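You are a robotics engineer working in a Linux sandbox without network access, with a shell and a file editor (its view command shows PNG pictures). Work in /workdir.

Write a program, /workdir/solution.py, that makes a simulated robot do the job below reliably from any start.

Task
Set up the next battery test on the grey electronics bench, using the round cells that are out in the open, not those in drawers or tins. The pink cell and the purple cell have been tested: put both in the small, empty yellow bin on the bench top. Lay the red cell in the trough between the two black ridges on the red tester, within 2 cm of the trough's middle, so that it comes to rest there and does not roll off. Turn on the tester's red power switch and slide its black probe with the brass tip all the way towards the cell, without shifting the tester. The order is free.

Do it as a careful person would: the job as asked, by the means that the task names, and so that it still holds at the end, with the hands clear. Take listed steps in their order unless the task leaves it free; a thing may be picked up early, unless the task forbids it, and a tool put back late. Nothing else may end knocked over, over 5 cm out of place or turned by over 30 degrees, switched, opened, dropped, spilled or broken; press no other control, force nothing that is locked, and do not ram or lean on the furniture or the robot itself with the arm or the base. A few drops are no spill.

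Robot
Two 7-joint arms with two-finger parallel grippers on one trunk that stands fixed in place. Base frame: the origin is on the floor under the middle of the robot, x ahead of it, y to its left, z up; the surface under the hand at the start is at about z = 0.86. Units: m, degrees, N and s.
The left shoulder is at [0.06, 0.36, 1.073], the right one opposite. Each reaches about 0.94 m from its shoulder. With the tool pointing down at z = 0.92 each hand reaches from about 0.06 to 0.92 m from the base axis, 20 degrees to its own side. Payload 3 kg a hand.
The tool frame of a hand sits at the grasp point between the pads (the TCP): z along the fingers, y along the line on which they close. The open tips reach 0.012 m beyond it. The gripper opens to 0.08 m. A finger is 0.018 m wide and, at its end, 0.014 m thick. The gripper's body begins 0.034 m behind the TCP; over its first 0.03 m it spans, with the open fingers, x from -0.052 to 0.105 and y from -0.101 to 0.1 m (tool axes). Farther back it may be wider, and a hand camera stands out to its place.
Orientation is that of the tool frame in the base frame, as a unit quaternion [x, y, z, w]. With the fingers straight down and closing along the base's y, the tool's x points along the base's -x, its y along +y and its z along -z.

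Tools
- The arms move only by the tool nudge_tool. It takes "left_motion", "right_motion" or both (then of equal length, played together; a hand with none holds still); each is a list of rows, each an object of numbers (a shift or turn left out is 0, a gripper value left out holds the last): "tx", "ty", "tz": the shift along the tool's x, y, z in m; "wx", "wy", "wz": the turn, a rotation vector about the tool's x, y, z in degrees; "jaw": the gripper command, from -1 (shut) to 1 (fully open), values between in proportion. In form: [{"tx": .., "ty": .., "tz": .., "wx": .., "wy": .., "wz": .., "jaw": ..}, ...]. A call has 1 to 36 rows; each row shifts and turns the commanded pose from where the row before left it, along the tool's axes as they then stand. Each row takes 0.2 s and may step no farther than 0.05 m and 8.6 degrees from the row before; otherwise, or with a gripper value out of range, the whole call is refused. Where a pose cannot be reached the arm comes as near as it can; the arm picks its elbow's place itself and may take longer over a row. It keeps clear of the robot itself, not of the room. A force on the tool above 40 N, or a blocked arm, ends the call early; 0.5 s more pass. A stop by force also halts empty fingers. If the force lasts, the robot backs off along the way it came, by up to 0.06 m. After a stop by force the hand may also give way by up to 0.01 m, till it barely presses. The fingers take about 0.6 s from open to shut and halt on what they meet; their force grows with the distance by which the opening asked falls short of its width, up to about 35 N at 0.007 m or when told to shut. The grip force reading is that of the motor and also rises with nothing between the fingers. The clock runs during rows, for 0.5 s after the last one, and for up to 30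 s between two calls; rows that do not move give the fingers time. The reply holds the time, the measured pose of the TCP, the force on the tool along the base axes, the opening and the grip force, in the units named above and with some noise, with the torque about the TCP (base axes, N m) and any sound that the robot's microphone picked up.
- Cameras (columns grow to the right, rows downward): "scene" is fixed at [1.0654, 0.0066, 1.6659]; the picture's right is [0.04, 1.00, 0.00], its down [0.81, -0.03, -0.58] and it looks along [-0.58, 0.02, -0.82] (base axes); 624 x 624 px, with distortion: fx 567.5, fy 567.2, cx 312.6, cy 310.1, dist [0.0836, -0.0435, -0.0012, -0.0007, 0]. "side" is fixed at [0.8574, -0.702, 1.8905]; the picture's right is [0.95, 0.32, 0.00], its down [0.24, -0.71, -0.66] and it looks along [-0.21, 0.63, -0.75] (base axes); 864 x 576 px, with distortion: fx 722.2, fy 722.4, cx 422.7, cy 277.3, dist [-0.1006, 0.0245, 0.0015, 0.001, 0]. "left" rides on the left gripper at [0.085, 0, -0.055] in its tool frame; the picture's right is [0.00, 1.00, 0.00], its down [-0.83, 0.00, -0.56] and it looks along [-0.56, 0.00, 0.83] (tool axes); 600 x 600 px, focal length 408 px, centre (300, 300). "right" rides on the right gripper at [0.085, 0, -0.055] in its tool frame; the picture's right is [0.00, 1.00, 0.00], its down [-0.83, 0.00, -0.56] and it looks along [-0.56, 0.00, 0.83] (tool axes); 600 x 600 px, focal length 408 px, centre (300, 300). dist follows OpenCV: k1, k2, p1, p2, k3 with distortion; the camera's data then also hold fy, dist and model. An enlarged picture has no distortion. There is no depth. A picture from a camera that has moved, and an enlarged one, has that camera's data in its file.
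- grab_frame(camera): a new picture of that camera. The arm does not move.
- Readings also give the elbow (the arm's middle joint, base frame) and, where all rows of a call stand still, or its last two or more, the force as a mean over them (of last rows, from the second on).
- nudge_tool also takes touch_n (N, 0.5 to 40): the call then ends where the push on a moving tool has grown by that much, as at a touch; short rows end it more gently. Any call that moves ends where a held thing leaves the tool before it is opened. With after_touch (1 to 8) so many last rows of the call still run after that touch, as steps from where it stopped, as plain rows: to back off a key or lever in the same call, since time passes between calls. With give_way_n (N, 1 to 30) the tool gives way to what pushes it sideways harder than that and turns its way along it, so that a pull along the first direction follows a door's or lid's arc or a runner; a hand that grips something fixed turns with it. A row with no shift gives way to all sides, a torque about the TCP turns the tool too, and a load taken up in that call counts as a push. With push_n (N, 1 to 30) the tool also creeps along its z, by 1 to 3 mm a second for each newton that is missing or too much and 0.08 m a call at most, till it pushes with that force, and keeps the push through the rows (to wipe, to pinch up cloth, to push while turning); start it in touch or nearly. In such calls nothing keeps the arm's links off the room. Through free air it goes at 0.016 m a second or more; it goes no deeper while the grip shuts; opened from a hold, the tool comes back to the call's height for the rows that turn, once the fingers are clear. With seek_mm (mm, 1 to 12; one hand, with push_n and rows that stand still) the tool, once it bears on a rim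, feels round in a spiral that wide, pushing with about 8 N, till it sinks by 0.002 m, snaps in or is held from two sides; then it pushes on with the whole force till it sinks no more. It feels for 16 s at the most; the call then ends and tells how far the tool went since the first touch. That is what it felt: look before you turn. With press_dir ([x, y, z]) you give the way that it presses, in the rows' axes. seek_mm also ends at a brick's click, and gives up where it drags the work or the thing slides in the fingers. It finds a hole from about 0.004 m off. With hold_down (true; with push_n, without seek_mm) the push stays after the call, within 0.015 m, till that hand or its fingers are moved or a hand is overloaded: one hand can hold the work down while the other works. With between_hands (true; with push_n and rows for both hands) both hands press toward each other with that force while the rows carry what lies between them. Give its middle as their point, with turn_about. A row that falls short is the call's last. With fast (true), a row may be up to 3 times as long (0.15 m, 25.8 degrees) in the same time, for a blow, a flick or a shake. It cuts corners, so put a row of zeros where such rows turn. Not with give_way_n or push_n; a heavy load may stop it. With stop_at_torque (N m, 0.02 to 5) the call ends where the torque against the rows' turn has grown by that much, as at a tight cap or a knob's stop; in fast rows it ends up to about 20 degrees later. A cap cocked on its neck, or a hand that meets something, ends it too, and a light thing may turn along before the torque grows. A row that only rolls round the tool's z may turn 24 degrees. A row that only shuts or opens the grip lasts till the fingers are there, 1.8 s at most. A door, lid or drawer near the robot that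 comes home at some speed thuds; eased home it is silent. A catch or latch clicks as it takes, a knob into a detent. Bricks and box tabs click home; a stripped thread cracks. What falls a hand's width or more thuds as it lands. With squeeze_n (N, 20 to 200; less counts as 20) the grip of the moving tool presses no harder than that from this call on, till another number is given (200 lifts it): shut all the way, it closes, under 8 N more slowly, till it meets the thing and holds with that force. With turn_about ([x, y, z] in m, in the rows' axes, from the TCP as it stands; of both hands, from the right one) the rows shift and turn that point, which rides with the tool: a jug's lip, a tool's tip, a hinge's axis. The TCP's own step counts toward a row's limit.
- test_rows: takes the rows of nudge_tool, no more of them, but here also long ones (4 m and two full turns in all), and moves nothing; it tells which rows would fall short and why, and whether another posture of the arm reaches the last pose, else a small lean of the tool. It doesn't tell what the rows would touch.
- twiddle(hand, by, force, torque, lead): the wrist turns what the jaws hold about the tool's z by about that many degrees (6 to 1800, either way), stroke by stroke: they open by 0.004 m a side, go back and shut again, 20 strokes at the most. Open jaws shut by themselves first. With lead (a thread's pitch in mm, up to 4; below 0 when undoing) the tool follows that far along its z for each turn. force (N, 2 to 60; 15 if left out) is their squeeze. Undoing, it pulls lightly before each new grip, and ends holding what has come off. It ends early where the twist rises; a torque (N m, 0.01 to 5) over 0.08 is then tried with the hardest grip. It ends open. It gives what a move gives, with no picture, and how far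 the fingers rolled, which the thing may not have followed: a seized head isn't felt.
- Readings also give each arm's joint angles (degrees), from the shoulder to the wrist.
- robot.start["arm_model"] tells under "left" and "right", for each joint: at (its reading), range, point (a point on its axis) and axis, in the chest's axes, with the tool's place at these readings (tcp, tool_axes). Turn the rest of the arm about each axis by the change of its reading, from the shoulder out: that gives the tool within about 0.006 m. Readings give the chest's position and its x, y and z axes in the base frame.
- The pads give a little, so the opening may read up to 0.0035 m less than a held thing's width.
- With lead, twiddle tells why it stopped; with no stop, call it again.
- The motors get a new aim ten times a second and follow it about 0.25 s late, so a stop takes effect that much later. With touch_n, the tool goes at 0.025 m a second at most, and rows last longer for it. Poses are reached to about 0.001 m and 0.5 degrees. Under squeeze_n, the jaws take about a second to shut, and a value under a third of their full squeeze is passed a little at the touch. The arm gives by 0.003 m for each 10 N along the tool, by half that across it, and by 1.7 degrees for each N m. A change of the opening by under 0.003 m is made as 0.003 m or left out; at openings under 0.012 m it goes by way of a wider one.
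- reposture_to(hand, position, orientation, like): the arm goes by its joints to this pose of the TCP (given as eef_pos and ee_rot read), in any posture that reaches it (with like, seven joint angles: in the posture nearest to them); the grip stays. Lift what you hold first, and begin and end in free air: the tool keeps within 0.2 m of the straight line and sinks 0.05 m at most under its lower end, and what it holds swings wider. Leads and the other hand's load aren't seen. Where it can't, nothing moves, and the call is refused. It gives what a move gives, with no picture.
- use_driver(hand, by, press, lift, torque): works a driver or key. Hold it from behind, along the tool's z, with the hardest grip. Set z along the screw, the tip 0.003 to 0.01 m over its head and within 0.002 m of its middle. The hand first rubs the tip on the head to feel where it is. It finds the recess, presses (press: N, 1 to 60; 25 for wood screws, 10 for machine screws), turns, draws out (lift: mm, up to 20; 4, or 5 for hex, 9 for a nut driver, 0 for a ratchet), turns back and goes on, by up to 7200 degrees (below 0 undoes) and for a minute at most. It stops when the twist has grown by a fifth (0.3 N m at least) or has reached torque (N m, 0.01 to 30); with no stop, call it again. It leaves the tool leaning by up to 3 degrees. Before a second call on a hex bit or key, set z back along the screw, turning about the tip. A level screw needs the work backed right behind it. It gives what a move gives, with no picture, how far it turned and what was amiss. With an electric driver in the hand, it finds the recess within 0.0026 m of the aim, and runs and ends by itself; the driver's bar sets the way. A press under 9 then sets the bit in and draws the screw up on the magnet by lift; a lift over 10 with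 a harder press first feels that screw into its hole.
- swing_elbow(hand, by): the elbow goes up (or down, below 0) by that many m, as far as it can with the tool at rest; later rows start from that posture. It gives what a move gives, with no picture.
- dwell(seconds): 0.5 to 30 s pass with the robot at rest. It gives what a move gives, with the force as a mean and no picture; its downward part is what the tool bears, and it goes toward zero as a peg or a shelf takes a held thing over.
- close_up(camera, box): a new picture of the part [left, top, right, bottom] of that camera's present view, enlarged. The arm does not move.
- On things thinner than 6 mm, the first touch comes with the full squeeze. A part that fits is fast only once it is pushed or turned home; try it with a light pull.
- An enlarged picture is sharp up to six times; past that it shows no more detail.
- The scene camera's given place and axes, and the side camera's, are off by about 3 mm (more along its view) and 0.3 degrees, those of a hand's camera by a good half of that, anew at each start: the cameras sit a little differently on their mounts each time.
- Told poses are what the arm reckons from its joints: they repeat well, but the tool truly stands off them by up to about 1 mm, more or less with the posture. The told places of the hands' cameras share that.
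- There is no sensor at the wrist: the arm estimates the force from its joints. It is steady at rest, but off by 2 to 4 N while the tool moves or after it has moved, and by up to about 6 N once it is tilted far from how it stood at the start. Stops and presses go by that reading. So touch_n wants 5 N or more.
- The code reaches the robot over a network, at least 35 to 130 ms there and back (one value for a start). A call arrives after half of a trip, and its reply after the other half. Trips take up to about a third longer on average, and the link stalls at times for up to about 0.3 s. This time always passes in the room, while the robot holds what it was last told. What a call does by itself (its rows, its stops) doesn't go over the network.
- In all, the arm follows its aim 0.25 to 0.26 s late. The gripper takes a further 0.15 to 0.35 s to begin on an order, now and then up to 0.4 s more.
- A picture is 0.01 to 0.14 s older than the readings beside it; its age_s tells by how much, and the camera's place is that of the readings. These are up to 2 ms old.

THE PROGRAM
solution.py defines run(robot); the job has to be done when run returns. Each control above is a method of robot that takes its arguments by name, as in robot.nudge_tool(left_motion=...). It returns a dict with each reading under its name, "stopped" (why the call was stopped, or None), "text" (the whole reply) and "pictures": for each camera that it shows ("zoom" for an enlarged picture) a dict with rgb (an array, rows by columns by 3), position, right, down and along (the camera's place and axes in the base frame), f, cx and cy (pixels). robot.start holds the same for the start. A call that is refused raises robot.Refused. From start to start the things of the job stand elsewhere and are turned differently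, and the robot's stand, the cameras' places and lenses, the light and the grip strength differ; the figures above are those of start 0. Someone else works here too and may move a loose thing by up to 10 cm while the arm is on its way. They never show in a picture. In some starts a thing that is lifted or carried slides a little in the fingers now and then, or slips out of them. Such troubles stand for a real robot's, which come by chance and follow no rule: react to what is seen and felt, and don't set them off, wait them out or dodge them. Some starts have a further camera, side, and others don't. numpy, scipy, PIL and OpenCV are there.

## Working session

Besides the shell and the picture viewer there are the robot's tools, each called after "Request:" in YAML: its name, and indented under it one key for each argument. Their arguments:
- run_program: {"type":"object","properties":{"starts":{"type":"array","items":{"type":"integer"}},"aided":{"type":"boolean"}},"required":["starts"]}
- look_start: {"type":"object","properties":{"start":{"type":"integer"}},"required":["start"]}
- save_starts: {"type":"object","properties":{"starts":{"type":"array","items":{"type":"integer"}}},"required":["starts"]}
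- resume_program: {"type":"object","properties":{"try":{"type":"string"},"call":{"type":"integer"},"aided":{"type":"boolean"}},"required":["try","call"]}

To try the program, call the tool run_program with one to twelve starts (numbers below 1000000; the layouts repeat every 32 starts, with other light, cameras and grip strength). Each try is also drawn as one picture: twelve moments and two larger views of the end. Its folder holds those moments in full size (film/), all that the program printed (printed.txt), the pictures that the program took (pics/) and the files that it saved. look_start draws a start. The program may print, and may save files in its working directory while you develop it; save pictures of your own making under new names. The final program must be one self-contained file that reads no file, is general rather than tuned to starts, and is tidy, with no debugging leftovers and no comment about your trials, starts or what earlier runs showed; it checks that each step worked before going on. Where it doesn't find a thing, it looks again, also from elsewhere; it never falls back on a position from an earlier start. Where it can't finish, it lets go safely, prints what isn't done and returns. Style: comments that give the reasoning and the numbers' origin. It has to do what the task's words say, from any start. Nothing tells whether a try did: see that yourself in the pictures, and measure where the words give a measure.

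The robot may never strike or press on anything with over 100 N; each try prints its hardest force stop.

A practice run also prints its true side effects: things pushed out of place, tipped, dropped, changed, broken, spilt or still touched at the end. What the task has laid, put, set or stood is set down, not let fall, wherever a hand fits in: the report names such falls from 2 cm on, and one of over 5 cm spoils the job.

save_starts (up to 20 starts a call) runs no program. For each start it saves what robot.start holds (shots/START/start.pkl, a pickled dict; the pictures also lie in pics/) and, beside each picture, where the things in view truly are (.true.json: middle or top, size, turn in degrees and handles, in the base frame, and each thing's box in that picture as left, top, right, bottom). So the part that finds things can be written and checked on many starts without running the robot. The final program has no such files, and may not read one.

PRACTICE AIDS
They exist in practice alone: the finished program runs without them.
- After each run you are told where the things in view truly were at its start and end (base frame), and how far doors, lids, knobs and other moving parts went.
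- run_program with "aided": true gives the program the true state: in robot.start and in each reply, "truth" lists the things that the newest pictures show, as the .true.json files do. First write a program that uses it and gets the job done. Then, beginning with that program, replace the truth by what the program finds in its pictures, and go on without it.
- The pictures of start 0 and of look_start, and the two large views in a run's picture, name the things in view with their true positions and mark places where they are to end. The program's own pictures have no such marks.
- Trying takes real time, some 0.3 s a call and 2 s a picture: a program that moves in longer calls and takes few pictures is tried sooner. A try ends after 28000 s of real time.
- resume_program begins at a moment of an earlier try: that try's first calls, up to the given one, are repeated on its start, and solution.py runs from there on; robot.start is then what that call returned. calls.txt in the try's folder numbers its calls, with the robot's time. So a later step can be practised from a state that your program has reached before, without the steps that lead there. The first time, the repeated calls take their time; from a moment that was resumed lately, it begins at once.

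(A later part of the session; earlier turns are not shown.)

```bash
cd /workdir && wc -l src/*.py && cat src/1_head.py src/2_geom.py src/3_vision.py
```

```text
   60 src/1_head.py
   39 src/2_geom.py
  256 src/3_vision.py
   92 src/4_hand.py
  161 src/5_bench.py
  231 src/6_plan.py
  126 src/7_rig.py
  320 src/8_job.py
 1285 total
"""Set up the next battery test: the pink and the purple cell go into the yellow
bin, the red cell into the tester's trough, then the tester is switched on and
its probe slid home.

Things are found by fitting the outlines of their known shapes to colour masks
of the hand cameras' pictures. Every pose of a hand is chosen by a search that
checks the arm's reach and the hand's shape against a height map of the bench.
The tester slides under some 4 N, less than its switch takes, so the left hand
holds it down while the right one works its controls.

Units are m, N and, unless a name or comment says degrees, radians.
"""
import copy
import functools
import heapq
import itertools
import math
from collections import Counter, namedtuple

import cv2
import numpy as np
from scipy.optimize import minimize
from scipy.spatial.transform import Rotation

UP = np.array([0.0, 0.0, 1.0])
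BENCH_Z = 0.86      # from the task; checked against the tester's apparent size

# ------------------------------------------------------------ the things' sizes
# Measured on the things themselves. A box is (centre x, centre y, half x,
# half y, bottom, top) in the thing's frame, with heights over the bench.
CELL_R, CELL_HALF = 0.009, 0.0325           # an 18650 cell
BIN = (0, 0, 0.0525, 0.080, 0, 0.060)
BIN_WALL, BIN_FLOOR = 0.003, 0.004
# The tester's x runs from its display to its trough, y from the probe to the
# metal end plate.
DECK = 0.030                                # height of the tester's flat top
BODY = (0, 0, 0.060, 0.085, 0.003, DECK)
DISPLAY = (-0.025, 0.030, 0.0123, 0.0334, DECK, DECK)
SWITCH_PLATE = (-0.032, -0.055, 0.0196, 0.0104, DECK, DECK)
PIVOT = (-0.032, -0.055, DECK)              # the switch's lever swings 25 degrees to either side
LEVER = (0, 0, 0.003, 0.006, 0.004, 0.023)  # upright, about its pivot
LEVER_SWEEP = PIVOT[:2] + (0.013, 0.006, DECK, DECK + 0.024)
TROUGH = (0.025, 0.003)                     # its middle
RIDGES = [(TROUGH[0] + side * 0.0135, 0.005, 0.0015, 0.033, DECK, DECK + 0.005)
          for side in (-1, 1)]
END_PLATE = (TROUGH[0], 0.047, 0.0125, 0.0035, DECK, DECK + 0.022)
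PROBE = (TROUGH[0], -0.0615, 0.010, 0.0072, DECK + 0.002, DECK + 0.036)     # drawn back
BRASS_TIP = (TROUGH[0], -0.0485, 0.0035, 0.0055, DECK, DECK + 0.013)
GOALS = {"pink": "bin", "purple": "bin", "red": "tester"}
CELLS = tuple(GOALS)
THINGS = ("bin", "tester") + CELLS


def title(name):
    return f"{name} cell" if name in CELLS else name


class Trouble(Exception):
    """A step can't go on as planned."""


# --------------------------------------------------------------------- geometry
def unit(v):
    return np.asarray(v, float) / np.linalg.norm(v)


def turn_z(yaw):
    c, s = math.cos(yaw), math.sin(yaw)
    return np.array([[c, -s, 0], [s, c, 0], [0, 0, 1.0]])


def to_base(pose, points):
    """Points of a thing's frame in the base frame; pose is (x, y, z, yaw)."""
    return np.asarray(points, float) @ turn_z(pose[3]).T + pose[:3]


def to_thing(pose, points):
    return (np.asarray(points, float) - pose[:3]) @ turn_z(pose[3])


def corners(box, rounding=0.0):
    """The corners of a box, each as three points if its edges are rounded."""
    x, y, half_x, half_y, bottom, top = box
    signs = np.array(list(itertools.product((-1, 1), repeat=3)))
    half = np.array([half_x, half_y, (top - bottom) / 2])
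    # A rounded edge passes 0.29 radii inside both of its faces.
    insets = [(0, 0, 0)] if not rounding else rounding * np.array(
        [(0, 1, 1), (1, 0, 1), (1, 1, 0), (.29, .29, 1), (.29, 1, .29), (1, .29, .29)])
    return np.vstack([signs * (half - inset) for inset in insets]) + (x, y, (top + bottom) / 2)


def over(box, point, margin=0.0):
    """Whether a point of the thing's frame lies over the box's footprint."""
    return (abs(point[0] - box[0]) < box[2] + margin
            and abs(point[1] - box[1]) < box[3] + margin)


def angle_between(axes, other):
    return math.acos(np.clip((np.sum(axes * other) - 1) / 2, -1, 1))


# ----------------------------------------------------------------------- vision
# Hue ranges (degrees), least saturation and least brightness, once the bench's
# grey is made neutral and 1. The saturations are about half the paint's own, so
# that a mask ends in the middle of a blurred edge; the brightness keeps out black
# plastic that mirrors a colour. The red cell (hue 2) differs from the tester's
# case (9); the bin (44) differs from the floor (36), and where shade turns the
# bin browner it is more saturated than the floor (0.67). The glossy cells take
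# on some of the colour of what they lie on, and the tester some of the cell's.
COLOURS = {
    "pink": [(-45, -9, 0.27, 0.3)],
    "purple": [(-110, -65, 0.30, 0.2)],
    "red": [(-7, 5.5, 0.42, 0.3)],
    "pink on bin": [(-28, 14, 0.27, 0.12)],
    "purple on bin": [(-110, -20, 0.15, 0.12)],
    "red on bin": [(4, 20, 0.75, 0.12)],
    "red on tester": [(-7, 4, 0.42, 0.3)],
    "tester": [(-7, 20, 0.42, 0.5)],
    "bin": [(39.5, 60, 0.45, 0.2), (28, 60, 0.80, 0.2)],
    "bin or floor": [(22, 60, 0.42, 0.1)],
}


def sample(image, pixels):
    return cv2.remap(image, pixels.astype(np.float32), None, cv2.INTER_LINEAR)


class View:
    """One picture with its camera, and what can be measured in it."""

    def __init__(self, picture, origin=None):
        self.origin = np.array(picture["position"] if origin is None else origin, float)
        self.axes = np.array([picture[k] for k in ("right", "down", "along")], float)
        self.focal = np.array([picture["f"], picture.get("fy", picture["f"])], float)
        self.centre = np.array([picture["cx"], picture["cy"]], float)
        self.dist = picture.get("dist")
        self.rgb = np.asarray(picture["rgb"], np.float32)
        rgb = cv2.GaussianBlur(self.rgb, (0, 0), 0.7)
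        # The bench and the fingers are grey: they give the colour cast and the exposure.
        top, low = rgb.max(2), rgb.min(2)
        grey = rgb[(top - low < 0.25 * top) & (top > 60) & (top < 235)]
        white = np.median(grey, 0) if len(grey) > 500 else np.full(3, 128.0)
        hue, self.saturation, self.value = cv2.split(
            cv2.cvtColor((rgb / white).astype(np.float32), cv2.COLOR_RGB2HSV))
        self.hue = np.where(hue > 200, hue - 360, hue)
        self.clear = np.ones(hue.shape, np.float32)     # 0 where something is in the way
        self._masks = {}

    def project(self, points):
        """Array coordinates (column, row) of points of the base frame."""
        q = (np.asarray(points, float) - self.origin) @ self.axes.T
        x, y = (q[..., i] / np.maximum(q[..., 2], 0.005) for i in (0, 1))
        if self.dist is not None:
            k1, k2, p1, p2, k3 = self.dist
            r = np.minimum(x * x + y * y, 1.0)      # the lens model holds only inside the picture
            gain = 1 + r * (k1 + r * (k2 + r * k3))
            x, y = (x * gain + 2 * p1 * x * y + p2 * (r + 2 * x * x),
                    y * gain + 2 * p2 * x * y + p1 * (r + 2 * y * y))
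        return np.stack([x, y], -1) * self.focal + self.centre - 0.5

    def hull(self, points):
        return cv2.convexHull(self.project(points).astype(np.float32))[:, 0]

    def _limited(self, points, inside, border):
        outline = np.clip(self.hull(points), -5000, 5000).astype(np.int32)
        keep = np.full_like(self.clear, 1 - inside)
        cv2.fillConvexPoly(keep, outline, inside)
        cv2.polylines(keep, [outline], True, 0, 2 * border + 1)
        view = copy.copy(self)
        view.clear = self.clear * keep
        return view

    def behind(self, points, border=3):
        """This view, blind where a convex solid stands in the way."""
        return self._limited(points, 0, border)

    def through(self, points):
        """This view, blind except through a convex opening."""
        return self._limited(points, 1, 0)

    def at_height(self, point, z):
        """Where the line of sight through a point meets the level z."""
        ray = point - self.origin
        return self.origin + ray * (z - self.origin[2]) / ray[2]

    def mask(self, colour, blur=0.0):
        """Where a colour is. For "any" it is the colours themselves, in units of a clear difference."""
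        if (colour, blur) not in self._masks:
            if blur:
                mask = cv2.GaussianBlur(self.mask(colour), (0, 0), blur)
            elif colour == "any":
                # Lightness counts half, as highlights and shadows change it within one thing.
                mask = cv2.cvtColor(self.rgb / 255, cv2.COLOR_RGB2Lab) / (30, 15, 15)
            elif colour == "dark":
                mask = 1 - np.clip(self.value, 0, 1)
            elif colour == "clutter":
                # Between shadow and sheen the bench has 0.25 to 1.3 times its mean grey; white has 1.4 or more.
                mask = (self.saturation > 0.4) | (self.value < 0.22) | (self.value > 1.35)
            else:
                mask = np.any([(self.hue > low) & (self.hue < high) & (self.saturation > pale) & (self.value > dim)
                               for low, high, pale, dim in COLOURS[colour]], 0)
            self._masks[colour, blur] = mask.astype(np.float32)
        return self._masks[colour, blur]

    def contrast(self, outlines, colour, blur):
        """How well outlines follow the edges of a colour's mask.

        Each outline is (polygon, sign, number of samples); the sign is 1 where
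        the colour lies inside it and -1 where it lies outside. Returns the mean
        step of the mask across them, and the share of them that is in view."""
        points, normals = [], []
        for polygon, sign, count in outlines:
            edges = np.roll(polygon, -1, 0) - polygon
            lengths = np.maximum(np.hypot(*edges.T), 1e-6)
            ends = np.cumsum(lengths)
            along = (np.arange(count) + 0.5) * ends[-1] / count
            i = np.searchsorted(ends, along)
            tangents = edges[i] / lengths[i, None]
            area = np.sum(polygon[:, 0] * edges[:, 1] - polygon[:, 1] * edges[:, 0])
            points.append(polygon[i] + tangents * (along - ends[i] + lengths[i])[:, None])
            normals.append(tangents[:, ::-1] * (-1, 1) * np.sign(area) * sign)
        points, reach = np.vstack(points), np.vstack(normals) * 1.5 * blur
        pairs = np.array([points + reach, points - reach])
        seen = sample(self.clear, pairs).min(0)
        steps = np.subtract(*sample(self.mask(colour, blur), pairs))
        if colour == "any":
            steps = np.tanh(np.linalg.norm(steps, axis=1))
        elif colour == "bin":       # its foot, in shade, is as brown as the floor
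            steps = np.maximum(steps, np.subtract(*sample(self.mask("bin or floor", blur), pairs)))
        return np.mean(seen * steps), np.mean(seen)

    def top_view(self, colour, z, origin, shape, step):
        """A colour's mask laid on the level z: 1 for it, -1 for another, 0 for unseen."""
        rows, columns = np.indices(shape)
        pixels = self.project(np.stack([origin[0] + rows * step, origin[1] + columns * step,
                                        np.full(shape, z)], -1))
        return sample(self.clear * (2 * self.mask(colour) - 1), pixels)

    def blobs(self, colour, z, half_x, half_y, count):
        """The likeliest poses of a flat patch of this colour and size on the level z."""
        step, origin = max(0.0025, half_y / 12), (0.30, -0.75)      # the bench within reach
        chart = self.top_view(colour, z, origin, (int(0.9 / step), int(1.5 / step)), step)
        rim = max(0.008, 0.4 * half_y)
        reach = int(math.hypot(half_x + rim, half_y + rim) / step)
        offsets = np.dstack([*(np.indices((2 * reach + 1,) * 2) - reach) * step,
                             np.zeros((2 * reach + 1,) * 2)])
        yaws, scores = np.radians(np.arange(0, 180, 10)), []
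        for yaw in yaws:
            x, y, _ = np.moveaxis(np.abs(offsets @ turn_z(yaw)), -1, 0)
            inner = (x < half_x) & (y < half_y)
            ring = (x < half_x + rim) & (y < half_y + rim) & ~inner
            kernel = (inner / inner.sum() - ring / ring.sum()).astype(np.float32) / 2
            scores.append(cv2.filter2D(chart, -1, kernel, borderType=cv2.BORDER_CONSTANT))
        best, which = np.max(scores, 0), np.argmax(scores, 0)
        found = []
        while len(found) < count and best.max() > 0.3:
            i, j = np.unravel_index(best.argmax(), best.shape)
            found.append(np.array([origin[0] + i * step, origin[1] + j * step, z, yaws[which[i, j]]]))
            cv2.circle(best, (int(j), int(i)), int(1.5 * half_x / step), 0, -1)
        return found


# A fit's quality nears 1 for an outline that lies on a sharp edge wherever it is in view.
Fit = namedtuple("Fit", "values quality seen")


def fit(view, colour, outlines_of, start, scales, blurs):
    """Fit the parameters of a shape to a mask, coarse to fine.

    scales gives for each parameter a change that moves the outline by a few
    pixels; a parameter whose scale is 0 stays as it is."""
    values, steps = np.array(start, float), np.diag(scales)[np.nonzero(scales)]
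    for blur in blurs:
        simplex = np.vstack([np.zeros(len(steps)), np.eye(len(steps))]) * blur / 4
        result = minimize(lambda u: -view.contrast(outlines_of(values + u @ steps), colour, blur)[0],
                          simplex[0], method="Nelder-Mead",
                          options=dict(initial_simplex=simplex, xatol=0.02 * blur, fatol=1, maxfev=200))
        values = values + result.x @ steps
    step, seen = view.contrast(outlines_of(values), colour, 1.25 * blurs[-1])
    return Fit(values, step / max(seen, 0.05), seen)


def cell_outline(view, centre, axis, bare):
    """The outline of a cell's coloured sleeve.

    The sleeve, 63 mm long and chamfered by 1 mm, covers the end with the
    button; the other end is bare metal, and may be the one that faces the camera."""
    to_camera = view.origin - centre
    axis = axis * math.copysign(1, to_camera @ axis)
    front = unit(to_camera - axis * (to_camera @ axis))
    angles = np.radians(np.arange(-90, 270, 15))[:, None]
    circle = np.cos(angles) * front + np.sin(angles) * np.cross(axis, front)

    def ring(along, radius):
        return centre + along * axis + radius * circle

    if bare:
        half = np.vstack([ring(-0.031, CELL_R)[:13], ring(0.031, CELL_R)[12::-1]])
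        return [(view.project(half), 1, 80)]
    rings = [ring(end * along, radius) for end in (-1, 1) for along, radius in ((0.0305, CELL_R), (0.0315, 0.008))]
    return [(view.hull(np.vstack(rings)), 1, 80)]


# The bin's upright corners are rounded by 5 mm, and its rim by 1 mm.
BIN_POINTS = np.vstack([corners((0, 0, BIN[2] - dx, BIN[3] - dy, 0, BIN[5] - 0.001))
                        for dx, dy in ((0, 0.005), (0.0015, 0.0015), (0.005, 0))])
OUTLINES = {
    "bin": [(BIN_POINTS, 1, 160)],
    "tester": [(corners(BODY, 0.005), 1, 120), (corners(DISPLAY), -1, 60), (corners(SWITCH_PLATE), -1, 40)],
}


def best_fit(fits):
    return max(fits, key=lambda found: found.quality * found.seen, default=None)


def fit_thing(view, name, colour, pose, free_height=False):
    """Refine the pose (x, y, z, yaw) of a thing that stands level."""
    pixel = np.linalg.norm(pose[:3] - view.origin) / view.focal[0]
    # The shapes are true to half a millimetre: from close by, finer detail is blurred away.
    zoom = max(round(0.001 / pixel) / 2, 1)
    blurs = zoom * np.array([6, 2.5, 1.2])
    scales = 5 * pixel * np.array([1, 1, 2 * free_height, 1 / (CELL_HALF if name in CELLS else BODY[3])])
    if name in CELLS:
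        shapes = [lambda values, bare=bare: cell_outline(view, values[:3], turn_z(values[3])[:, 0], bare)
                  for bare in (False, True)]
        blurs = blurs if pixel < 0.0006 else (3, 1.2)       # far off, a cell is only a few pixels wide
    else:
        shapes = [lambda values: [(view.hull(to_base(values, points)), sign, count)
                                  for points, sign, count in OUTLINES[name]]]
    fits = []
    for shape in shapes:
        # The colour tells what it is, but shade and reflections fray its mask: any edge tells best where.
        rough = fit(view, colour, shape, pose, scales, blurs)
        fine = fit(view, "any", shape, rough.values, scales, blurs[-1:])
        fits.append(fine._replace(quality=math.sqrt(max(rough.quality, 0) * fine.quality)))
    return best_fit(fits)


def read_controls(view, tester):
    """The lever's angle and the way that the probe has slid; minus infinity for one that isn't seen."""
    def read(colour, shape_at, settings):
        steps = [view.contrast([(view.hull(to_base(tester, shape_at(setting))), 1, 40)], colour, 1.2)[0]
                 for setting in settings]
        # The black probe's edges give 0.35 and the lever's 0.7.
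        return settings[np.argmax(steps)] if max(steps) > 0.2 else -math.inf

    def lever_at(angle):
        return Rotation.from_euler("y", angle).apply(corners(LEVER)) + PIVOT

    def probe_at(way):
        return corners(PROBE, 0.001) + (0, way, 0)

    return {"switch": read("red on tester", lever_at, np.radians(np.arange(-30, 31))),
            "probe": read("dark", probe_at, np.arange(-0.003, 0.024, 0.00025))}
```

```bash
cd /workdir && cat src/4_hand.py src/5_bench.py
```

```text
# ----------------------------------------------------------- the hand and the arm
SIDES = {"left": 1, "right": -1}
SHOULDER = np.array([0.06, 0.36, 1.073])    # the left one
PARKING = np.array([0.40, 0.52, 1.12])      # of the left hand: beside the other's work, out of its pictures
CAMERA = np.array([0.085, 0.0, -0.055])     # in the tool frame
CAMERA_SLANT = math.asin(0.56)              # between its view and the fingers
FULL_OPENING = 0.08
FINGER = 0.0145                             # its thickness at the tip
TIP_Z = 0.012


def prism(profile, half_y):
    """The eight corners of a solid with this four-cornered (x, z) profile."""
    return np.array([(x, y, z) for x, z in profile for y in (-half_y, half_y)])


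# Convex parts in the tool frame, from the task's figures and the hand's pictures.
HAND = [
    prism([(-0.020, -0.034), (0.020, -0.034), (-0.031, -0.110), (0.031, -0.110)], 0.102),   # body
    prism([(-0.052, -0.045), (-0.020, -0.045), (-0.052, -0.082), (-0.020, -0.082)], 0.017),  # box on it
    prism([(0.075, -0.062), (0.098, -0.049), (0.090, -0.084), (0.112, -0.070)], 0.016),     # camera
    prism([(0.020, -0.082), (0.075, -0.062), (0.020, -0.100), (0.090, -0.084)], 0.016),     # its bracket
]
# The outline of an open finger's dark pad as the hand's camera sees it.
PAD = 0.001 * np.array([(9, 48.8, 9), (9, 38.8, 9), (6, 38.6, 9), (3, 40, 9), (0, 39, 9.8),
                        (-4, 38.9, 8.7), (-9, 40.4, 5.8), (-9, 42.1, 3.4), (-9, 40.2, 1),
                        (-9, 40.3, -5.2), (-9, 48.6, -5.3), (9, 48.1, -5.8), (9, 49.1, -5.8)])


def fingers(narrowest, widest):
    """The room that the fingers take between two openings: chamfered tips and tapered shanks."""
    levels = [(0.006, FINGER, TIP_Z), (0.009, FINGER + 0.001, 0.009),
              (0.0105, 0.026, -0.023), (0.0105, 0.026, -0.034)]     # half width, thickness, z
    return [np.array([(x, side * y, z) for half, thickness, z in pair for x in (-half, half)
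                      for y in (narrowest / 2, widest / 2 + thickness)])
            for side in (-1, 1) for pair in zip(levels, levels[1:])]


def surface(solid, spacing=0.004):
    """Points all over an eight-cornered solid, closer together than the bin's wall with its margins."""
    cube = solid.reshape(2, 2, 2, 3)
    counts = [int(np.linalg.norm(np.diff(cube, axis=i), axis=-1).max() / spacing) + 2 for i in range(3)]
    weights = [np.linspace((1, 0), (0, 1), count) for count in counts]
    outer = np.ones(counts, bool)
    outer[1:-1, 1:-1, 1:-1] = False
    return np.einsum("ia,jb,kc,abcd->ijkd", *weights, cube)[outer]


@functools.lru_cache(maxsize=None)
def hand_points(narrowest, widest):
    points = np.vstack([surface(part) for part in HAND + fingers(narrowest, widest)])
    return points[points[:, 2] > -0.085]        # the rest stays above all that is on the bench


def attitude(axis, heading, tilt=0.0, pitch=0.0):
    """The tool's axes, fingers down, that lay an axis of the tool frame along a heading.

    tilt rolls the hand about that axis and pitch dips the axis."""
    across = unit(np.cross(UP, axis))
    return (Rotation.from_euler("ZYX", [heading, pitch, math.pi + tilt]).as_matrix()
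            @ np.array([axis, across, np.cross(axis, across)]))


def leaning(lean):
    """The axis that is level when the hand leans; the camera rises with a positive lean."""
    return np.array([math.cos(lean), 0.0, math.sin(lean)])


def posture(side, position, axes):
    """The distance from shoulder to wrist and the last joint's angle, about, at a pose.

    By the arm model the last joint stands 0.207 m behind the TCP and 0.088 m
    off the wrist's centre, which lies on the side of the shoulder."""
    x, y, z = axes.T
    to_shoulder = SHOULDER * (1, SIDES[side], 1) - (position - 0.207 * z)
    offset = unit(to_shoulder - z * (to_shoulder @ z))
    roll = SIDES[side] * math.degrees(math.atan2(offset @ y, offset @ x))
    return np.linalg.norm(to_shoulder - 0.088 * offset), (roll + 225) % 360 - 225


def strain(side, position, axes):
    """A cost for nearing the arm's limits; infinite beyond them.

    The arm is straight at 0.719 m, and the last joint turns 164 degrees to
    either side of -45; 25 are kept for the error of the estimate. The robot
    keeps its hands, each 0.2 m wide, some 0.25 m apart."""
    reach, roll = posture(side, position, axes)
    if reach > 0.712 or abs(roll + 45) > 139 or math.dist(position[:2], PARKING[:2] * (1, -SIDES[side])) < 0.28:
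        return math.inf
    return (max(reach - 0.665, 0) / 0.03) ** 2 + (max(abs(roll + 45) - 95, 0) / 35) ** 2


# ------------------------------------------------------ what is known of the bench
BIN_SOLIDS = [BIN[:5] + (BIN_FLOOR,)] + [
    box for side in (-1, 1) for box in (
        (side * (BIN[2] - BIN_WALL / 2), 0, BIN_WALL / 2) + BIN[3:],
        (0, side * (BIN[3] - BIN_WALL / 2), BIN[2], BIN_WALL / 2) + BIN[4:])]
BIN_MOUTH = corners((0, 0, BIN[2] - BIN_WALL, BIN[3] - BIN_WALL, BIN[5], BIN[5]))
CELL = (0, 0, CELL_HALF + 0.001, CELL_R, -CELL_R, CELL_R)       # with its button, about its middle
# A right fit has 0.7 to 0.9, and one on another thing up to 0.6. Of a part that
# is seen from close by and aslant, a right fit has 0.6 or more.
GOOD_FIT, FAIR_FIT = 0.69, 0.55
MAP_ORIGIN, MAP_SHAPE, MAP_STEP = np.array([0.35, -0.55]), (750, 1100), 0.001


def disc(radius):
    return cv2.getStructuringElement(cv2.MORPH_ELLIPSE, (2 * round(radius / MAP_STEP) + 1,) * 2)


def on_map(chart, points):
    """A map's values under points of the base frame."""
    cells = np.round((points[..., :2] - MAP_ORIGIN) / MAP_STEP).astype(int)
    return chart[tuple(np.clip(cells, 0, np.array(MAP_SHAPE) - 1).T)]


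def paint(chart, points, value):
    """Fill the convex hull of points of the base frame on a map."""
    cells = np.round((points[:, :2] - MAP_ORIGIN) / MAP_STEP).astype(np.int32)
    cv2.fillConvexPoly(chart, cv2.convexHull(cells[:, ::-1].copy()), float(value))


class Bench:
    """The things' poses as last seen, and the clutter between them."""

    def __init__(self, z=BENCH_Z, things=()):
        self.z, self.things = z, dict(things)
        self.clutter = np.zeros(MAP_SHAPE, np.float32)      # heights over the bench

    def support(self, point):
        """What lies under a point: the bin, the tester or the bare bench."""
        for name, box in (("bin", BIN), ("tester", BODY)):
            if name in self.things and over(box, to_thing(self.things[name], point), -0.005):
                return name
        return "bench"

    def settle(self, view, point):
        """Where the line of sight through a point meets a cell that lies on something."""
        for name, height in (("bin", BIN_FLOOR), ("tester", DECK), ("bench", 0)):
            there = view.at_height(point, self.z + height + CELL_R)
            if self.support(there) == name:
                break
        return there

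    def guesses(self, view, name):
        if name in CELLS:
            blobs = view.blobs(name, self.z + CELL_R, CELL_HALF, CELL_R, 3)
            if "bin" in self.things:
                inside = view.through(to_base(self.things["bin"], BIN_MOUTH))
                blobs += inside.blobs(name + " on bin", self.z + CELL_R, CELL_HALF, CELL_R, 2)
            return [np.append(self.settle(view, blob[:3]), blob[3]) for blob in blobs]
        box = BIN if name == "bin" else BODY
        # A blob's yaw is that of its long side, which is the thing's y. Seen from
        # the side the bin may look square, and the tester may face either way.
        turns = (0, 1) if name == "bin" else (-1, 1)
        return [np.array([blob[0], blob[1], self.z, blob[3] + turn * math.pi / 2])
                for blob in view.blobs(name, self.z + box[5] / 2, box[3] + 0.005, box[2] + 0.005, 2)
                for turn in turns]

    def refine(self, view, name, pose):
        """Fit a thing, leaving out what the bin's walls may hide of it."""
        support = self.support(pose[:3]) if name in CELLS else "bench"
        if support == "bin":
            view = view.through(to_base(self.things["bin"], BIN_MOUTH))
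        elif name != "bin" and "bin" in self.things:
            # The bin hides nothing that is outside the same wall as the camera.
            thing, camera = to_thing(self.things["bin"], [pose[:3], view.origin])[:, :2]
            if not np.any((abs(thing) > BIN[2:4]) & (camera * np.sign(thing) > BIN[2:4])):
                view = view.behind(to_base(self.things["bin"], BIN_POINTS))
        colour = f"{name} on {support}"
        return fit_thing(view, name, colour if colour in COLOURS else name, pose)

    def update(self, view, names, share=0.9):
        """Look for these things, the larger ones first; returns those that were found.

        A pose is exact only if nearly all of the outline is in view. Seen at under 30
        degrees, a small raised part such as a red lever could pass for a cell far behind it."""
        seen = set()
        for name in (name for name in THINGS if name in names):
            poses = self.guesses(view, name) + ([self.things[name]] if name in self.things else [])
            fits = (self.refine(view, name, pose) for pose in poses if unit(view.origin - pose[:3])[2] > 0.5)
            found = best_fit(found for found in fits if found.quality > GOOD_FIT and found.seen > share)
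            if found:
                self.things[name] = found.values
                seen.add(name)
        return seen

    def confirms(self, view, name):
        """Whether a thing, seen in part and aslant, is still where it was; such a view errs by some 3 mm.

        Long edges also fit a thing that has slid along them, so places nearby compete."""
        pose = self.things[name]
        shifts = [(x, 0, 0) for x in (0, -0.02, 0.02)] + [(0, y, 0) for y in (-0.02, 0.02, -0.05, 0.05)]
        fits = (self.refine(view, name, np.append(to_base(pose, shift), pose[3])) for shift in shifts)
        found = best_fit(found for found in fits if found.seen > 0.35)
        return found is not None and found.quality > FAIR_FIT and math.dist(found.values[:2], pose[:2]) < 0.007

    def check_height(self, view):
        """Take the bench's height from the tester's apparent size, if that clearly says otherwise."""
        found = best_fit(fit_thing(view, "tester", "tester", guess, free_height=True)
                         for guess in self.guesses(view, "tester"))
        # The size tells the distance to about 2 mm.
        if found and found.quality * found.seen > 0.78 and abs(found.values[2] - self.z) > 0.005:
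            self.z, self.things = found.values[2], {}

    def chart_clutter(self, views):
        """Note what else is coloured, black or white in views from above: leads, tools, the floor."""
        chart = np.zeros(MAP_SHAPE, np.float32)
        for view in views:
            for name, pose in self.things.items():
                for box in self.solids(name):
                    view = view.behind(to_base(pose, corners(box)), border=4)
            seen = view.top_view("clutter", self.z + 0.002, MAP_ORIGIN, MAP_SHAPE, MAP_STEP)
            chart = np.where(chart, chart, seen)
        anything = (chart > 0).astype(np.uint8)
        bulky = cv2.morphologyEx(anything, cv2.MORPH_OPEN, disc(0.004))
        # A lead that vanishes beside a cell runs on under its flank, where the pads would catch it.
        for name in set(CELLS) & set(self.things):
            near = np.zeros_like(anything)
            paint(near, to_base(self.things[name], corners(CELL)), 1)
            spots = np.argwhere(anything & cv2.dilate(near, disc(0.012)))
            if len(spots) > 20:     # 5 mm of lead
                paint(anything, MAP_ORIGIN + MAP_STEP * spots, 1)
        # The leads are 4 mm thick; the loose tools and parts stay under 25 mm.
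        self.clutter = np.maximum(0.004 * anything, 0.025 * bulky)

    @staticmethod
    def solids(name):
        if name == "tester":
            return [BODY, LEVER_SWEEP, END_PLATE, PROBE, BRASS_TIP] + RIDGES
        return BIN_SOLIDS if name == "bin" else [CELL]

    def heights(self, without=()):
        """The height map of all on the bench, except the things and parts that are to be touched."""
        heights = np.zeros(MAP_SHAPE, np.float32)
        boxes = [to_base(pose, corners(box)) for name, pose in self.things.items()
                 for box in self.solids(name) if name not in without and box not in without]
        for box in sorted(boxes, key=lambda box: box[:, 2].max()):
            paint(heights, box, box[:, 2].max() - self.z)
        return self.z + np.maximum(heights, self.clutter).astype(np.float32)

    def in_place(self, name):
        """Whether a cell lies where the task wants it."""
        if name not in self.things or self.support(self.things[name][:3]) != GOALS[name]:
            return False
        if GOALS[name] == "bin":
            return True
        cell, tester = self.things[name], self.things["tester"]
        across, along = to_thing(tester, cell[:3])[:2] - TROUGH
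        # Lying flat, the cell has 4 mm or 8 degrees of play between the ridges, 13 mm to the
        # probe's tip and 8 to the end plate. With 3 mm for the sight, that is within the task's 2 cm.
        return abs(across) < 0.007 and -0.016 < along < 0.011 and abs(math.cos(cell[3] - tester[3])) < 0.2
```

```bash
cd /workdir && cat src/6_plan.py src/7_rig.py
```

```text
# --------------------------------------------------------------------- planning
# A grip is the held cell's middle and axis in the tool frame, and its width
# between the pads. A plan is a pose of one hand with the opening that it needs.
Grip = namedtuple("Grip", "centre axis width")
Plan = namedtuple("Plan", "side position axes opening grip")

# Sight and arm together err by up to about 2 mm. More room than that is
# preferred: each margin comes with a cost, where 1 is a fair price for a plan.
MARGINS, MARGIN_COSTS = (0.008, 0.005, 0.003), np.array([0.0, 0.6, 2.0])
HEADROOM = 0.0015
HOVER = 0.075       # of the hand's lowest point: over the bin's rim and the probe
MIDDLE = np.array([0.65, 0.0])      # of the bench top within the arms' easy reach
GRIP_DEPTH = 0.005  # of a cell's axis along the tool's z: the tips stay 2 mm over the bench
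LETTING_GO = 0.009  # the pads open by this much: 4 mm to either side of the cell


def alike(plan, other):
    """Whether a plan is only a small correction away from another."""
    return (plan.side == other.side and math.dist(plan.position, other.position) < 0.025
            and angle_between(plan.axes, other.axes) < 0.3)


def cell_points(grip):
    """Points all over a held cell, in the tool frame."""
    across = unit(np.cross(UP, grip.axis))
    angles = np.radians(np.arange(0, 360, 30))[:, None, None]
    ring = CELL_R * (np.cos(angles) * across + np.sin(angles) * np.cross(grip.axis, across))
    return (grip.centre + ring + np.linspace(-CELL_HALF, CELL_HALF, 12)[:, None] * grip.axis).reshape(-1, 3)


def measure_grip(view, position, axes, grip):
    """How a cell lies between the pads now, which may have let it slide or turn.

    So close, highlights and print break up its colour: any edge will do for its outline."""
    def grip_at(x, z, turn):
        return Grip(np.array([x, 0, z]), Rotation.from_euler("y", turn).apply(grip.axis), grip.width)

    def outline_of(values):
        centre, axis, _ = grip_at(*values)
        return cell_outline(view, position + axes @ centre, axes @ axis, bare=False)

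    def merit(found):
        """Of two fits that are about as good, the one with less slip is the likelier."""
        slip = grip_at(*found.values).centre - grip.centre
        return found.quality - 4 * np.linalg.norm(slip) - 0.2 * abs(found.values[2])

    # All that the pads can hold, in steps of a few pixels.
    grid = itertools.product(np.arange(-0.028, 0.029, 0.002), np.arange(0, 0.013, 0.002),
                             np.radians(range(-30, 31, 5)))
    starts = heapq.nlargest(8, grid, key=lambda values: view.contrast(outline_of(values), "any", 4)[0])
    starts.append((grip.centre[0], grip.centre[2], 0))
    found = max((fit(view, "any", outline_of, start, (0.002, 0.002, 0.06), (2, 1)) for start in starts), key=merit)
    return grip_at(*found.values) if merit(found) > 0.47 else grip     # a right fit has 0.55 to 0.8


class Relief:
    """The bench's height map, widened by each of the margins."""

    def __init__(self, bench, without=()):
        heights = bench.heights(without)
        self.layers = np.dstack([cv2.dilate(heights, disc(margin)) for margin in MARGINS])
        self.z = bench.z

    def lifts(self, plan, holding):
        """For each margin, how far the hand must rise from its plan to pass over everything."""
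        points = hand_points(plan.grip.width if plan.grip else plan.opening, plan.opening)
        heights = points @ plan.axes[2] + plan.position[2]
        # Grey parts of up to 2 cm aren't charted: all but the fingers stay above them.
        least = self.z + 0.022 - heights[points[:, 2] < -0.034 + 1e-6].min()
        if holding:
            points = np.vstack([points, cell_points(plan.grip)])
        points = points @ plan.axes.T + plan.position
        return np.maximum((on_map(self.layers, points) - points[:, 2:]).max(0) + HEADROOM, max(least, 0))

    def ranked(self, options, fair_lift, most_lift, holding=False):
        """Yield (cost, plan) for the options that fit, cheapest first, each lifted as it needs.

        An option is (cost, plan). Checking only adds to a cost, so an option is
        checked only when nothing cheaper is left."""
        queue = [(cost + strain(*plan[:3]), number, False, plan)
                 for number, (cost, plan) in enumerate(options)]
        heapq.heapify(queue)
        while queue and queue[0][0] < math.inf:
            cost, number, checked, plan = heapq.heappop(queue)
            if checked:
                yield cost, plan
                continue
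            lifts = self.lifts(plan, holding)
            costs = np.where(lifts <= most_lift, MARGIN_COSTS + (lifts / fair_lift) ** 2, math.inf)
            plan = plan._replace(position=plan.position + lifts[costs.argmin()] * UP)
            if strain(*self.hover(plan)[:3]) < math.inf:
                heapq.heappush(queue, (cost + costs.min(), number, True, plan))

    def hover(self, plan):
        """The same plan, raised till the hand and a held cell are above all things."""
        rise = self.z + HOVER - plan.position[2] + hang(plan.axes)
        return plan._replace(position=plan.position + max(rise, 0.025) * UP)


def hang(axes):
    """How far the open hand, or a cell in it, reaches below the TCP."""
    points = np.vstack(HAND + fingers(0, FULL_OPENING / 2) + [[(x, 0, 0.018) for x in (-0.035, 0.035)]])
    return -(points @ axes[2]).min()


def pick_options(cell):
    """Ways to take a cell: by its sides, or by its ends where a wall is in the way of the hand."""
    for side, heading in itertools.product(SIDES, (cell[3], cell[3] + math.pi)):
        grips = []
        for lean, offset in itertools.product((0, -8, -15, 10, 20, 30), (0, -0.008, 0.008, -0.016, 0.016)):
            axis = leaning(math.radians(lean))
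            grip = Grip(GRIP_DEPTH * UP + offset * axis, axis, 2 * CELL_R)
            cost = (lean / 25) ** 2 + (offset / 0.014) ** 2
            grips += [(cost + (tilt / 8) ** 2 + narrow, grip, tilt, opening)
                      for tilt in (0, -7, 7) for narrow, opening in ((0, 0.036), (0.7, 0.027))]
        # With the cell's axis 5 mm off their middle, the pads still cover its button.
        for tilt, offset in itertools.product(range(-30, 31, 10), (0, -0.005, 0.005)):
            grip = Grip(np.array([offset, 0, GRIP_DEPTH]), np.array([0.0, 1.0, 0.0]), 2 * CELL_HALF)
            grips.append((6 + (tilt / 20) ** 2 + abs(offset) / 0.002, grip, tilt, 0.078))
        for cost, grip, tilt, opening in grips:
            axes = attitude(grip.axis, heading, math.radians(tilt))
            yield cost, Plan(side, cell[:3] - axes @ grip.centre, axes, opening, grip)


def place_options(side, grip, spots, tilts):
    """Ways to lay the held cell on one of the spots, each (cost, middle, heading).

    Pitching the cell lets a leaning hand stand more upright."""
    for turn, tilt, pitch in itertools.product((0, math.pi), tilts, (0, -7, 7, -14, 14)):
        unturned = attitude(grip.axis, turn, math.radians(tilt), math.radians(pitch))
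        for cost, middle, heading in spots:
            axes = turn_z(heading) @ unturned
            yield (cost + (tilt / 25) ** 2 + (pitch / 10) ** 2,
                   Plan(side, middle - axes @ grip.centre, axes, grip.width + LETTING_GO, grip))


def plan_place(bench, relief, goal, side, grip, detour=lambda plan: 0):
    """(cost, plan) for laying a cell in the "bin", in the trough of the "tester" or on the "bench".

    The hand is longer than the bin, and must tilt to reach the trough, so the
    cell is let go a little above its bed: that height is the plan's main cost."""
    if goal == "tester":
        pose, tilts = bench.things["tester"], range(-36, 37, 4)
        # The trough's middle leaves the cell 8 mm to the end plate and 13 to the probe's tip.
        spots = [(abs(y) / 0.005, (TROUGH[0], TROUGH[1] + y, DECK + CELL_R), math.pi / 2)
                 for y in (0, -0.003, -0.006)]
    elif goal == "bin":
        pose, tilts = bench.things["bin"], (0, -7, 7, -14, 14)
        # Best across the bin near one end, which leaves the other end to the next cell.
        spots = [(1 - abs(y) / 0.028, (x, y, BIN_FLOOR + CELL_R), heading) for heading, xs, ys in (
            (0, (0,), (0, -0.014, 0.014, -0.028, 0.028)),
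            (math.pi / 2, (0, -0.008, 0.008), (0, -0.02, 0.02))) for x in xs for y in ys]
    else:
        pose, tilts = np.append(MIDDLE, (bench.z, 0)), (0,)
        # Best in the open, with room for the hand's half width all round to take it anew.
        room = MAP_STEP * cv2.distanceTransform((bench.heights() < bench.z + 0.01).astype(np.uint8), cv2.DIST_L2, 3)
        spots = [(math.hypot(x, y) / 0.2 + max(0.11 - on_map(room, MIDDLE + (x, y)), 0) / 0.02,
                  (x, y, CELL_R), heading)
                 for x in np.arange(-0.08, 0.09, 0.04) for y in np.arange(-0.28, 0.29, 0.04)
                 for heading in (0, math.pi / 2) if bench.support(to_base(pose, (x, y, 0))) == "bench"]
    spots = [(cost, to_base(pose, middle), pose[3] + heading) for cost, middle, heading in spots]
    options = ((cost + detour(plan), plan) for cost, plan in place_options(side, grip, spots, tilts))
    return next(relief.ranked(options, 0.010, 0.019, holding=True), (math.inf, None))


def plan_pick(bench, relief, name, detour):
    """The cheapest way to take a cell, counting the way to lay it down from that grip.

    If no grip serves for both, it is the cheapest one: the cell can then be
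    laid in the open and taken anew."""
    cell = bench.things[name]
    options = ((cost + detour(plan), plan) for cost, plan in pick_options(cell))
    best, least, tried = None, math.inf, set()
    for cost, plan in relief.ranked(options, 0.003, 0.0045):
        # Laying a cell down costs about 1 at best.
        if cost + 1 > least or (len(tried) > 8 and least < math.inf):
            break
        kind = (plan.side, *plan.grip.centre, *plan.grip.axis)
        if kind not in tried:
            tried.add(kind)
            plan = plan._replace(grip=plan.grip._replace(centre=(cell[:3] - plan.position) @ plan.axes))
            total = cost + plan_place(bench, relief, GOALS[name], plan.side, plan.grip)[0]
            if best is None or total < least:
                best, least = plan, total
    return best


def plan_touch(bench, side, leans, touches, without=()):
    """The plan that brings an edge of the fingertips to a spot of the tester, and its hover.

    Each of the touches is (cost, spot, opening, edge in the tool frame or None for the lowest).
    The hands lean away from each other with their cameras outward, and tilt
    toward the robot as far as the reach asks."""
    tester, options = bench.things["tester"], []
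    for lean, tilt, (cost, spot, opening, edge) in itertools.product(leans, range(0, 37, 4), touches):
        axes = attitude(leaning(math.radians(-lean)), tester[3] + SIDES[side] * math.pi / 2,
                        -SIDES[side] * math.radians(tilt))
        if edge is None:
            edge = min(np.vstack(fingers(opening, opening)), key=lambda corner: corner @ axes[2])
        options.append((cost + ((lean - leans[0]) / 10) ** 2 + (tilt / 25) ** 2,
                        Plan(side, to_base(tester, spot) - axes @ edge, axes, opening, None)))
    relief = Relief(bench, without)
    plan = next(relief.ranked(options, 0.003, 0.002), (math.inf, None))[1]
    if plan is None:
        raise Trouble(f"the {side} hand doesn't fit in at the tester")
    return plan, relief.hover(plan)


def plan_hold(bench):
    """The left hand's way to press on the bare deck between the display and the trough.

    The nearer the tester's middle it presses, the less leverage a stiff switch has to
    turn the tester. There the hand needs to be open, with its upper finger beyond the cell."""
    touches = [(cost + opening / 0.05, (-0.008, y, DECK), opening, None)
               for cost, y in ((0, 0.025), (2, 0.04), (6, 0.069)) for opening in (0, 0.03, 0.04, 0.05, 0.06)]
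    return plan_touch(bench, "left", (28, 22, 32), touches)


def plan_view(spot, height, holding, detour):
    """A pose from which a hand's camera looks straight down on a spot, or None."""
    # The fingers hide the picture's lower third, and a held cell nearly half:
    # the spot goes this many focal lengths above its middle.
    plans, ahead = [], 0.33 if holding else 0.1
    for side, heading in itertools.product(SIDES, np.radians(range(0, 360, 15))):
        axes = attitude(leaning(CAMERA_SLANT), heading)
        camera = spot + height * (UP - ahead * turn_z(heading)[:, 0])
        plans.append(Plan(side, camera - axes @ CAMERA, axes, FULL_OPENING, None))
    costs = [strain(*plan[:3]) + detour(plan) for plan in plans]
    return plans[np.argmin(costs)] if min(costs) < math.inf else None


# ------------------------------------------------------------- moving and looking
class Rig:
    """The robot, moved to poses of the base frame."""

    def __init__(self, robot):
        self.robot, self.readings = robot, robot.start
        # Rows count from the pose last commanded, not from the one reached.
        self.aims = {side: self.pose(side) for side in SIDES}
        self.mounts = {side: CAMERA for side in SIDES}      # each hand camera's place, tool frame

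    def pose(self, side):
        return (np.array(self.readings[side + "_eef_pos"], float),
                Rotation.from_quat(self.readings[side + "_ee_rot"]).as_matrix())

    def opening(self, side):
        return self.readings[side + "_opening"]

    def nudge(self, side, rows, **options):
        """Play rows; returns whether they ran to their end."""
        self.readings = self.robot.nudge_tool(**{side + "_motion": rows}, **options)
        if self.readings["stopped"]:
            self.aims[side] = self.pose(side)
        return not self.readings["stopped"]

    def set_jaw(self, side, opening):
        return self.nudge(side, [{"jaw": 2 * opening / FULL_OPENING - 1}])

    def line(self, side, position, axes, step=0.035):
        """Poses on the straight way to a pose, turning the way that the last joint allows."""
        start, start_axes = self.aims[side]
        normal = np.cross(start_axes[:, 2], axes[:, 2])
        swing = normal / np.sinc(math.acos(min(start_axes[:, 2] @ axes[:, 2], 1)) / math.pi)
        rest = (Rotation.from_rotvec(swing).as_matrix() @ start_axes).T @ axes
        twist = math.atan2(rest[1, 0], rest[0, 0])
        by_joint = SIDES[side] * math.radians(self.readings[side + "_joint angles"][6]
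                                              - posture(side, position, axes)[1])
        twist += 2 * math.pi * round((by_joint - twist) / (2 * math.pi))
        count = 1 + int(max(np.linalg.norm(position - start) / step,
                            math.hypot(np.linalg.norm(swing), twist) / math.radians(8)))
        return [(start + share * (position - start),
                 Rotation.from_rotvec(share * swing).as_matrix() @ start_axes @ turn_z(share * twist))
                for share in np.arange(1, count + 1) / count]

    def follow(self, side, path, opening=None, **options):
        """Move through poses and come to rest; returns whether nothing stopped the hand."""
        path = path + path[-1:]
        for first in range(0, len(path), 36):
            poses, rows = [self.aims[side]] + path[first:first + 36], []
            for (start, start_axes), (end, end_axes) in zip(poses, poses[1:]):
                turn = np.degrees(Rotation.from_matrix(start_axes.T @ end_axes).as_rotvec())
                steps = np.append((end - start) @ start_axes, turn).tolist()
                rows.append(dict(zip(("tx", "ty", "tz", "wx", "wy", "wz"), steps)))
            if opening is not None:
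                rows[0]["jaw"] = 2 * opening / FULL_OPENING - 1
            self.aims[side] = poses[-1]
            if not self.nudge(side, rows, **options):
                return False
        return True

    def shift(self, side, by, step=0.035, **options):
        position, axes = self.aims[side]
        return self.follow(side, self.line(side, position + by, axes, step), **options)

    def on_aim(self, side):
        """Whether the free hand is where it was sent; if not, its aim is taken from where it is."""
        (position, axes), (aim, aim_axes) = self.pose(side), self.aims[side]
        # Twice what the arm is said to miss a pose by.
        if np.linalg.norm(position - aim) < 0.002 and angle_between(axes, aim_axes) < math.radians(1):
            return True
        self.aims[side] = position, axes
        return False

    def rise(self, side, floor):
        """Go straight up till all of the hand is above the level floor."""
        position, axes = self.aims[side]
        lacking = floor + hang(axes) - position[2]
        return lacking < 0.003 or self.shift(side, lacking * UP, 0.02)

    def travel(self, plan, floor, opening=None):
        """Go to a pose in free air, with all of the hand above the level floor on the way.

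        At a limit of its reach the arm stays short, which matters only when it is to come down."""
        def way():
            return [(position + max(floor + hang(axes) - position[2], 0) * UP, axes)
                    for position, axes in self.line(plan.side, plan.position, plan.axes)]

        for _ in range(2):
            if not (self.rise(plan.side, floor) and self.follow(plan.side, way(), opening)):
                raise Trouble(f"the {plan.side} hand was stopped on its way: {self.readings['stopped']}")
            if self.on_aim(plan.side):
                break

    def calibrate(self, side, picture):
        """Find how a hand's camera sits on its mount from where it sees the open pads."""
        position, axes = self.pose(side)
        view = View(picture, position + axes @ CAMERA)
        pads = [(PAD + (0, (self.opening(side) - FULL_OPENING) / 2, 0)) * (1, y, 1) for y in (-1, 1)]
        found = fit(view, "dark",
                    lambda error: [(view.project(position + (pad - error) @ axes.T), 1, 80) for pad in pads],
                    np.zeros(3), [0.0012] * 3, (10, 5, 2.5, 1.2))
        # The pads' edges give 0.4 against the grey bench; a mount is off by some 2 mm.
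        if found.quality > 0.25 and np.linalg.norm(found.values) < 0.008:
            self.mounts[side] = CAMERA + found.values

    def view(self, camera, picture=None):
        """All that a camera sees, in a new picture unless one is given."""
        picture = picture or self.robot.grab_frame(camera=camera)["pictures"][camera]
        if camera not in SIDES:
            return View(picture)
        # The camera is rigid with the fingers; its told place wanders by a millimetre against them.
        position, axes = self.pose(camera)
        return View(picture, position + axes @ self.mounts[camera])

    def past_fingers(self, side, view):
        """A view, blind where a hand's fingers are."""
        position, axes = self.pose(side)
        for part in fingers(self.opening(side), self.opening(side)):
            view = view.behind(position + part @ axes.T)
        return view

    def look(self, camera, picture=None):
        """What a camera sees of the bench."""
        view = self.view(camera, picture)
        return self.past_fingers(camera, view) if camera in SIDES else view
```

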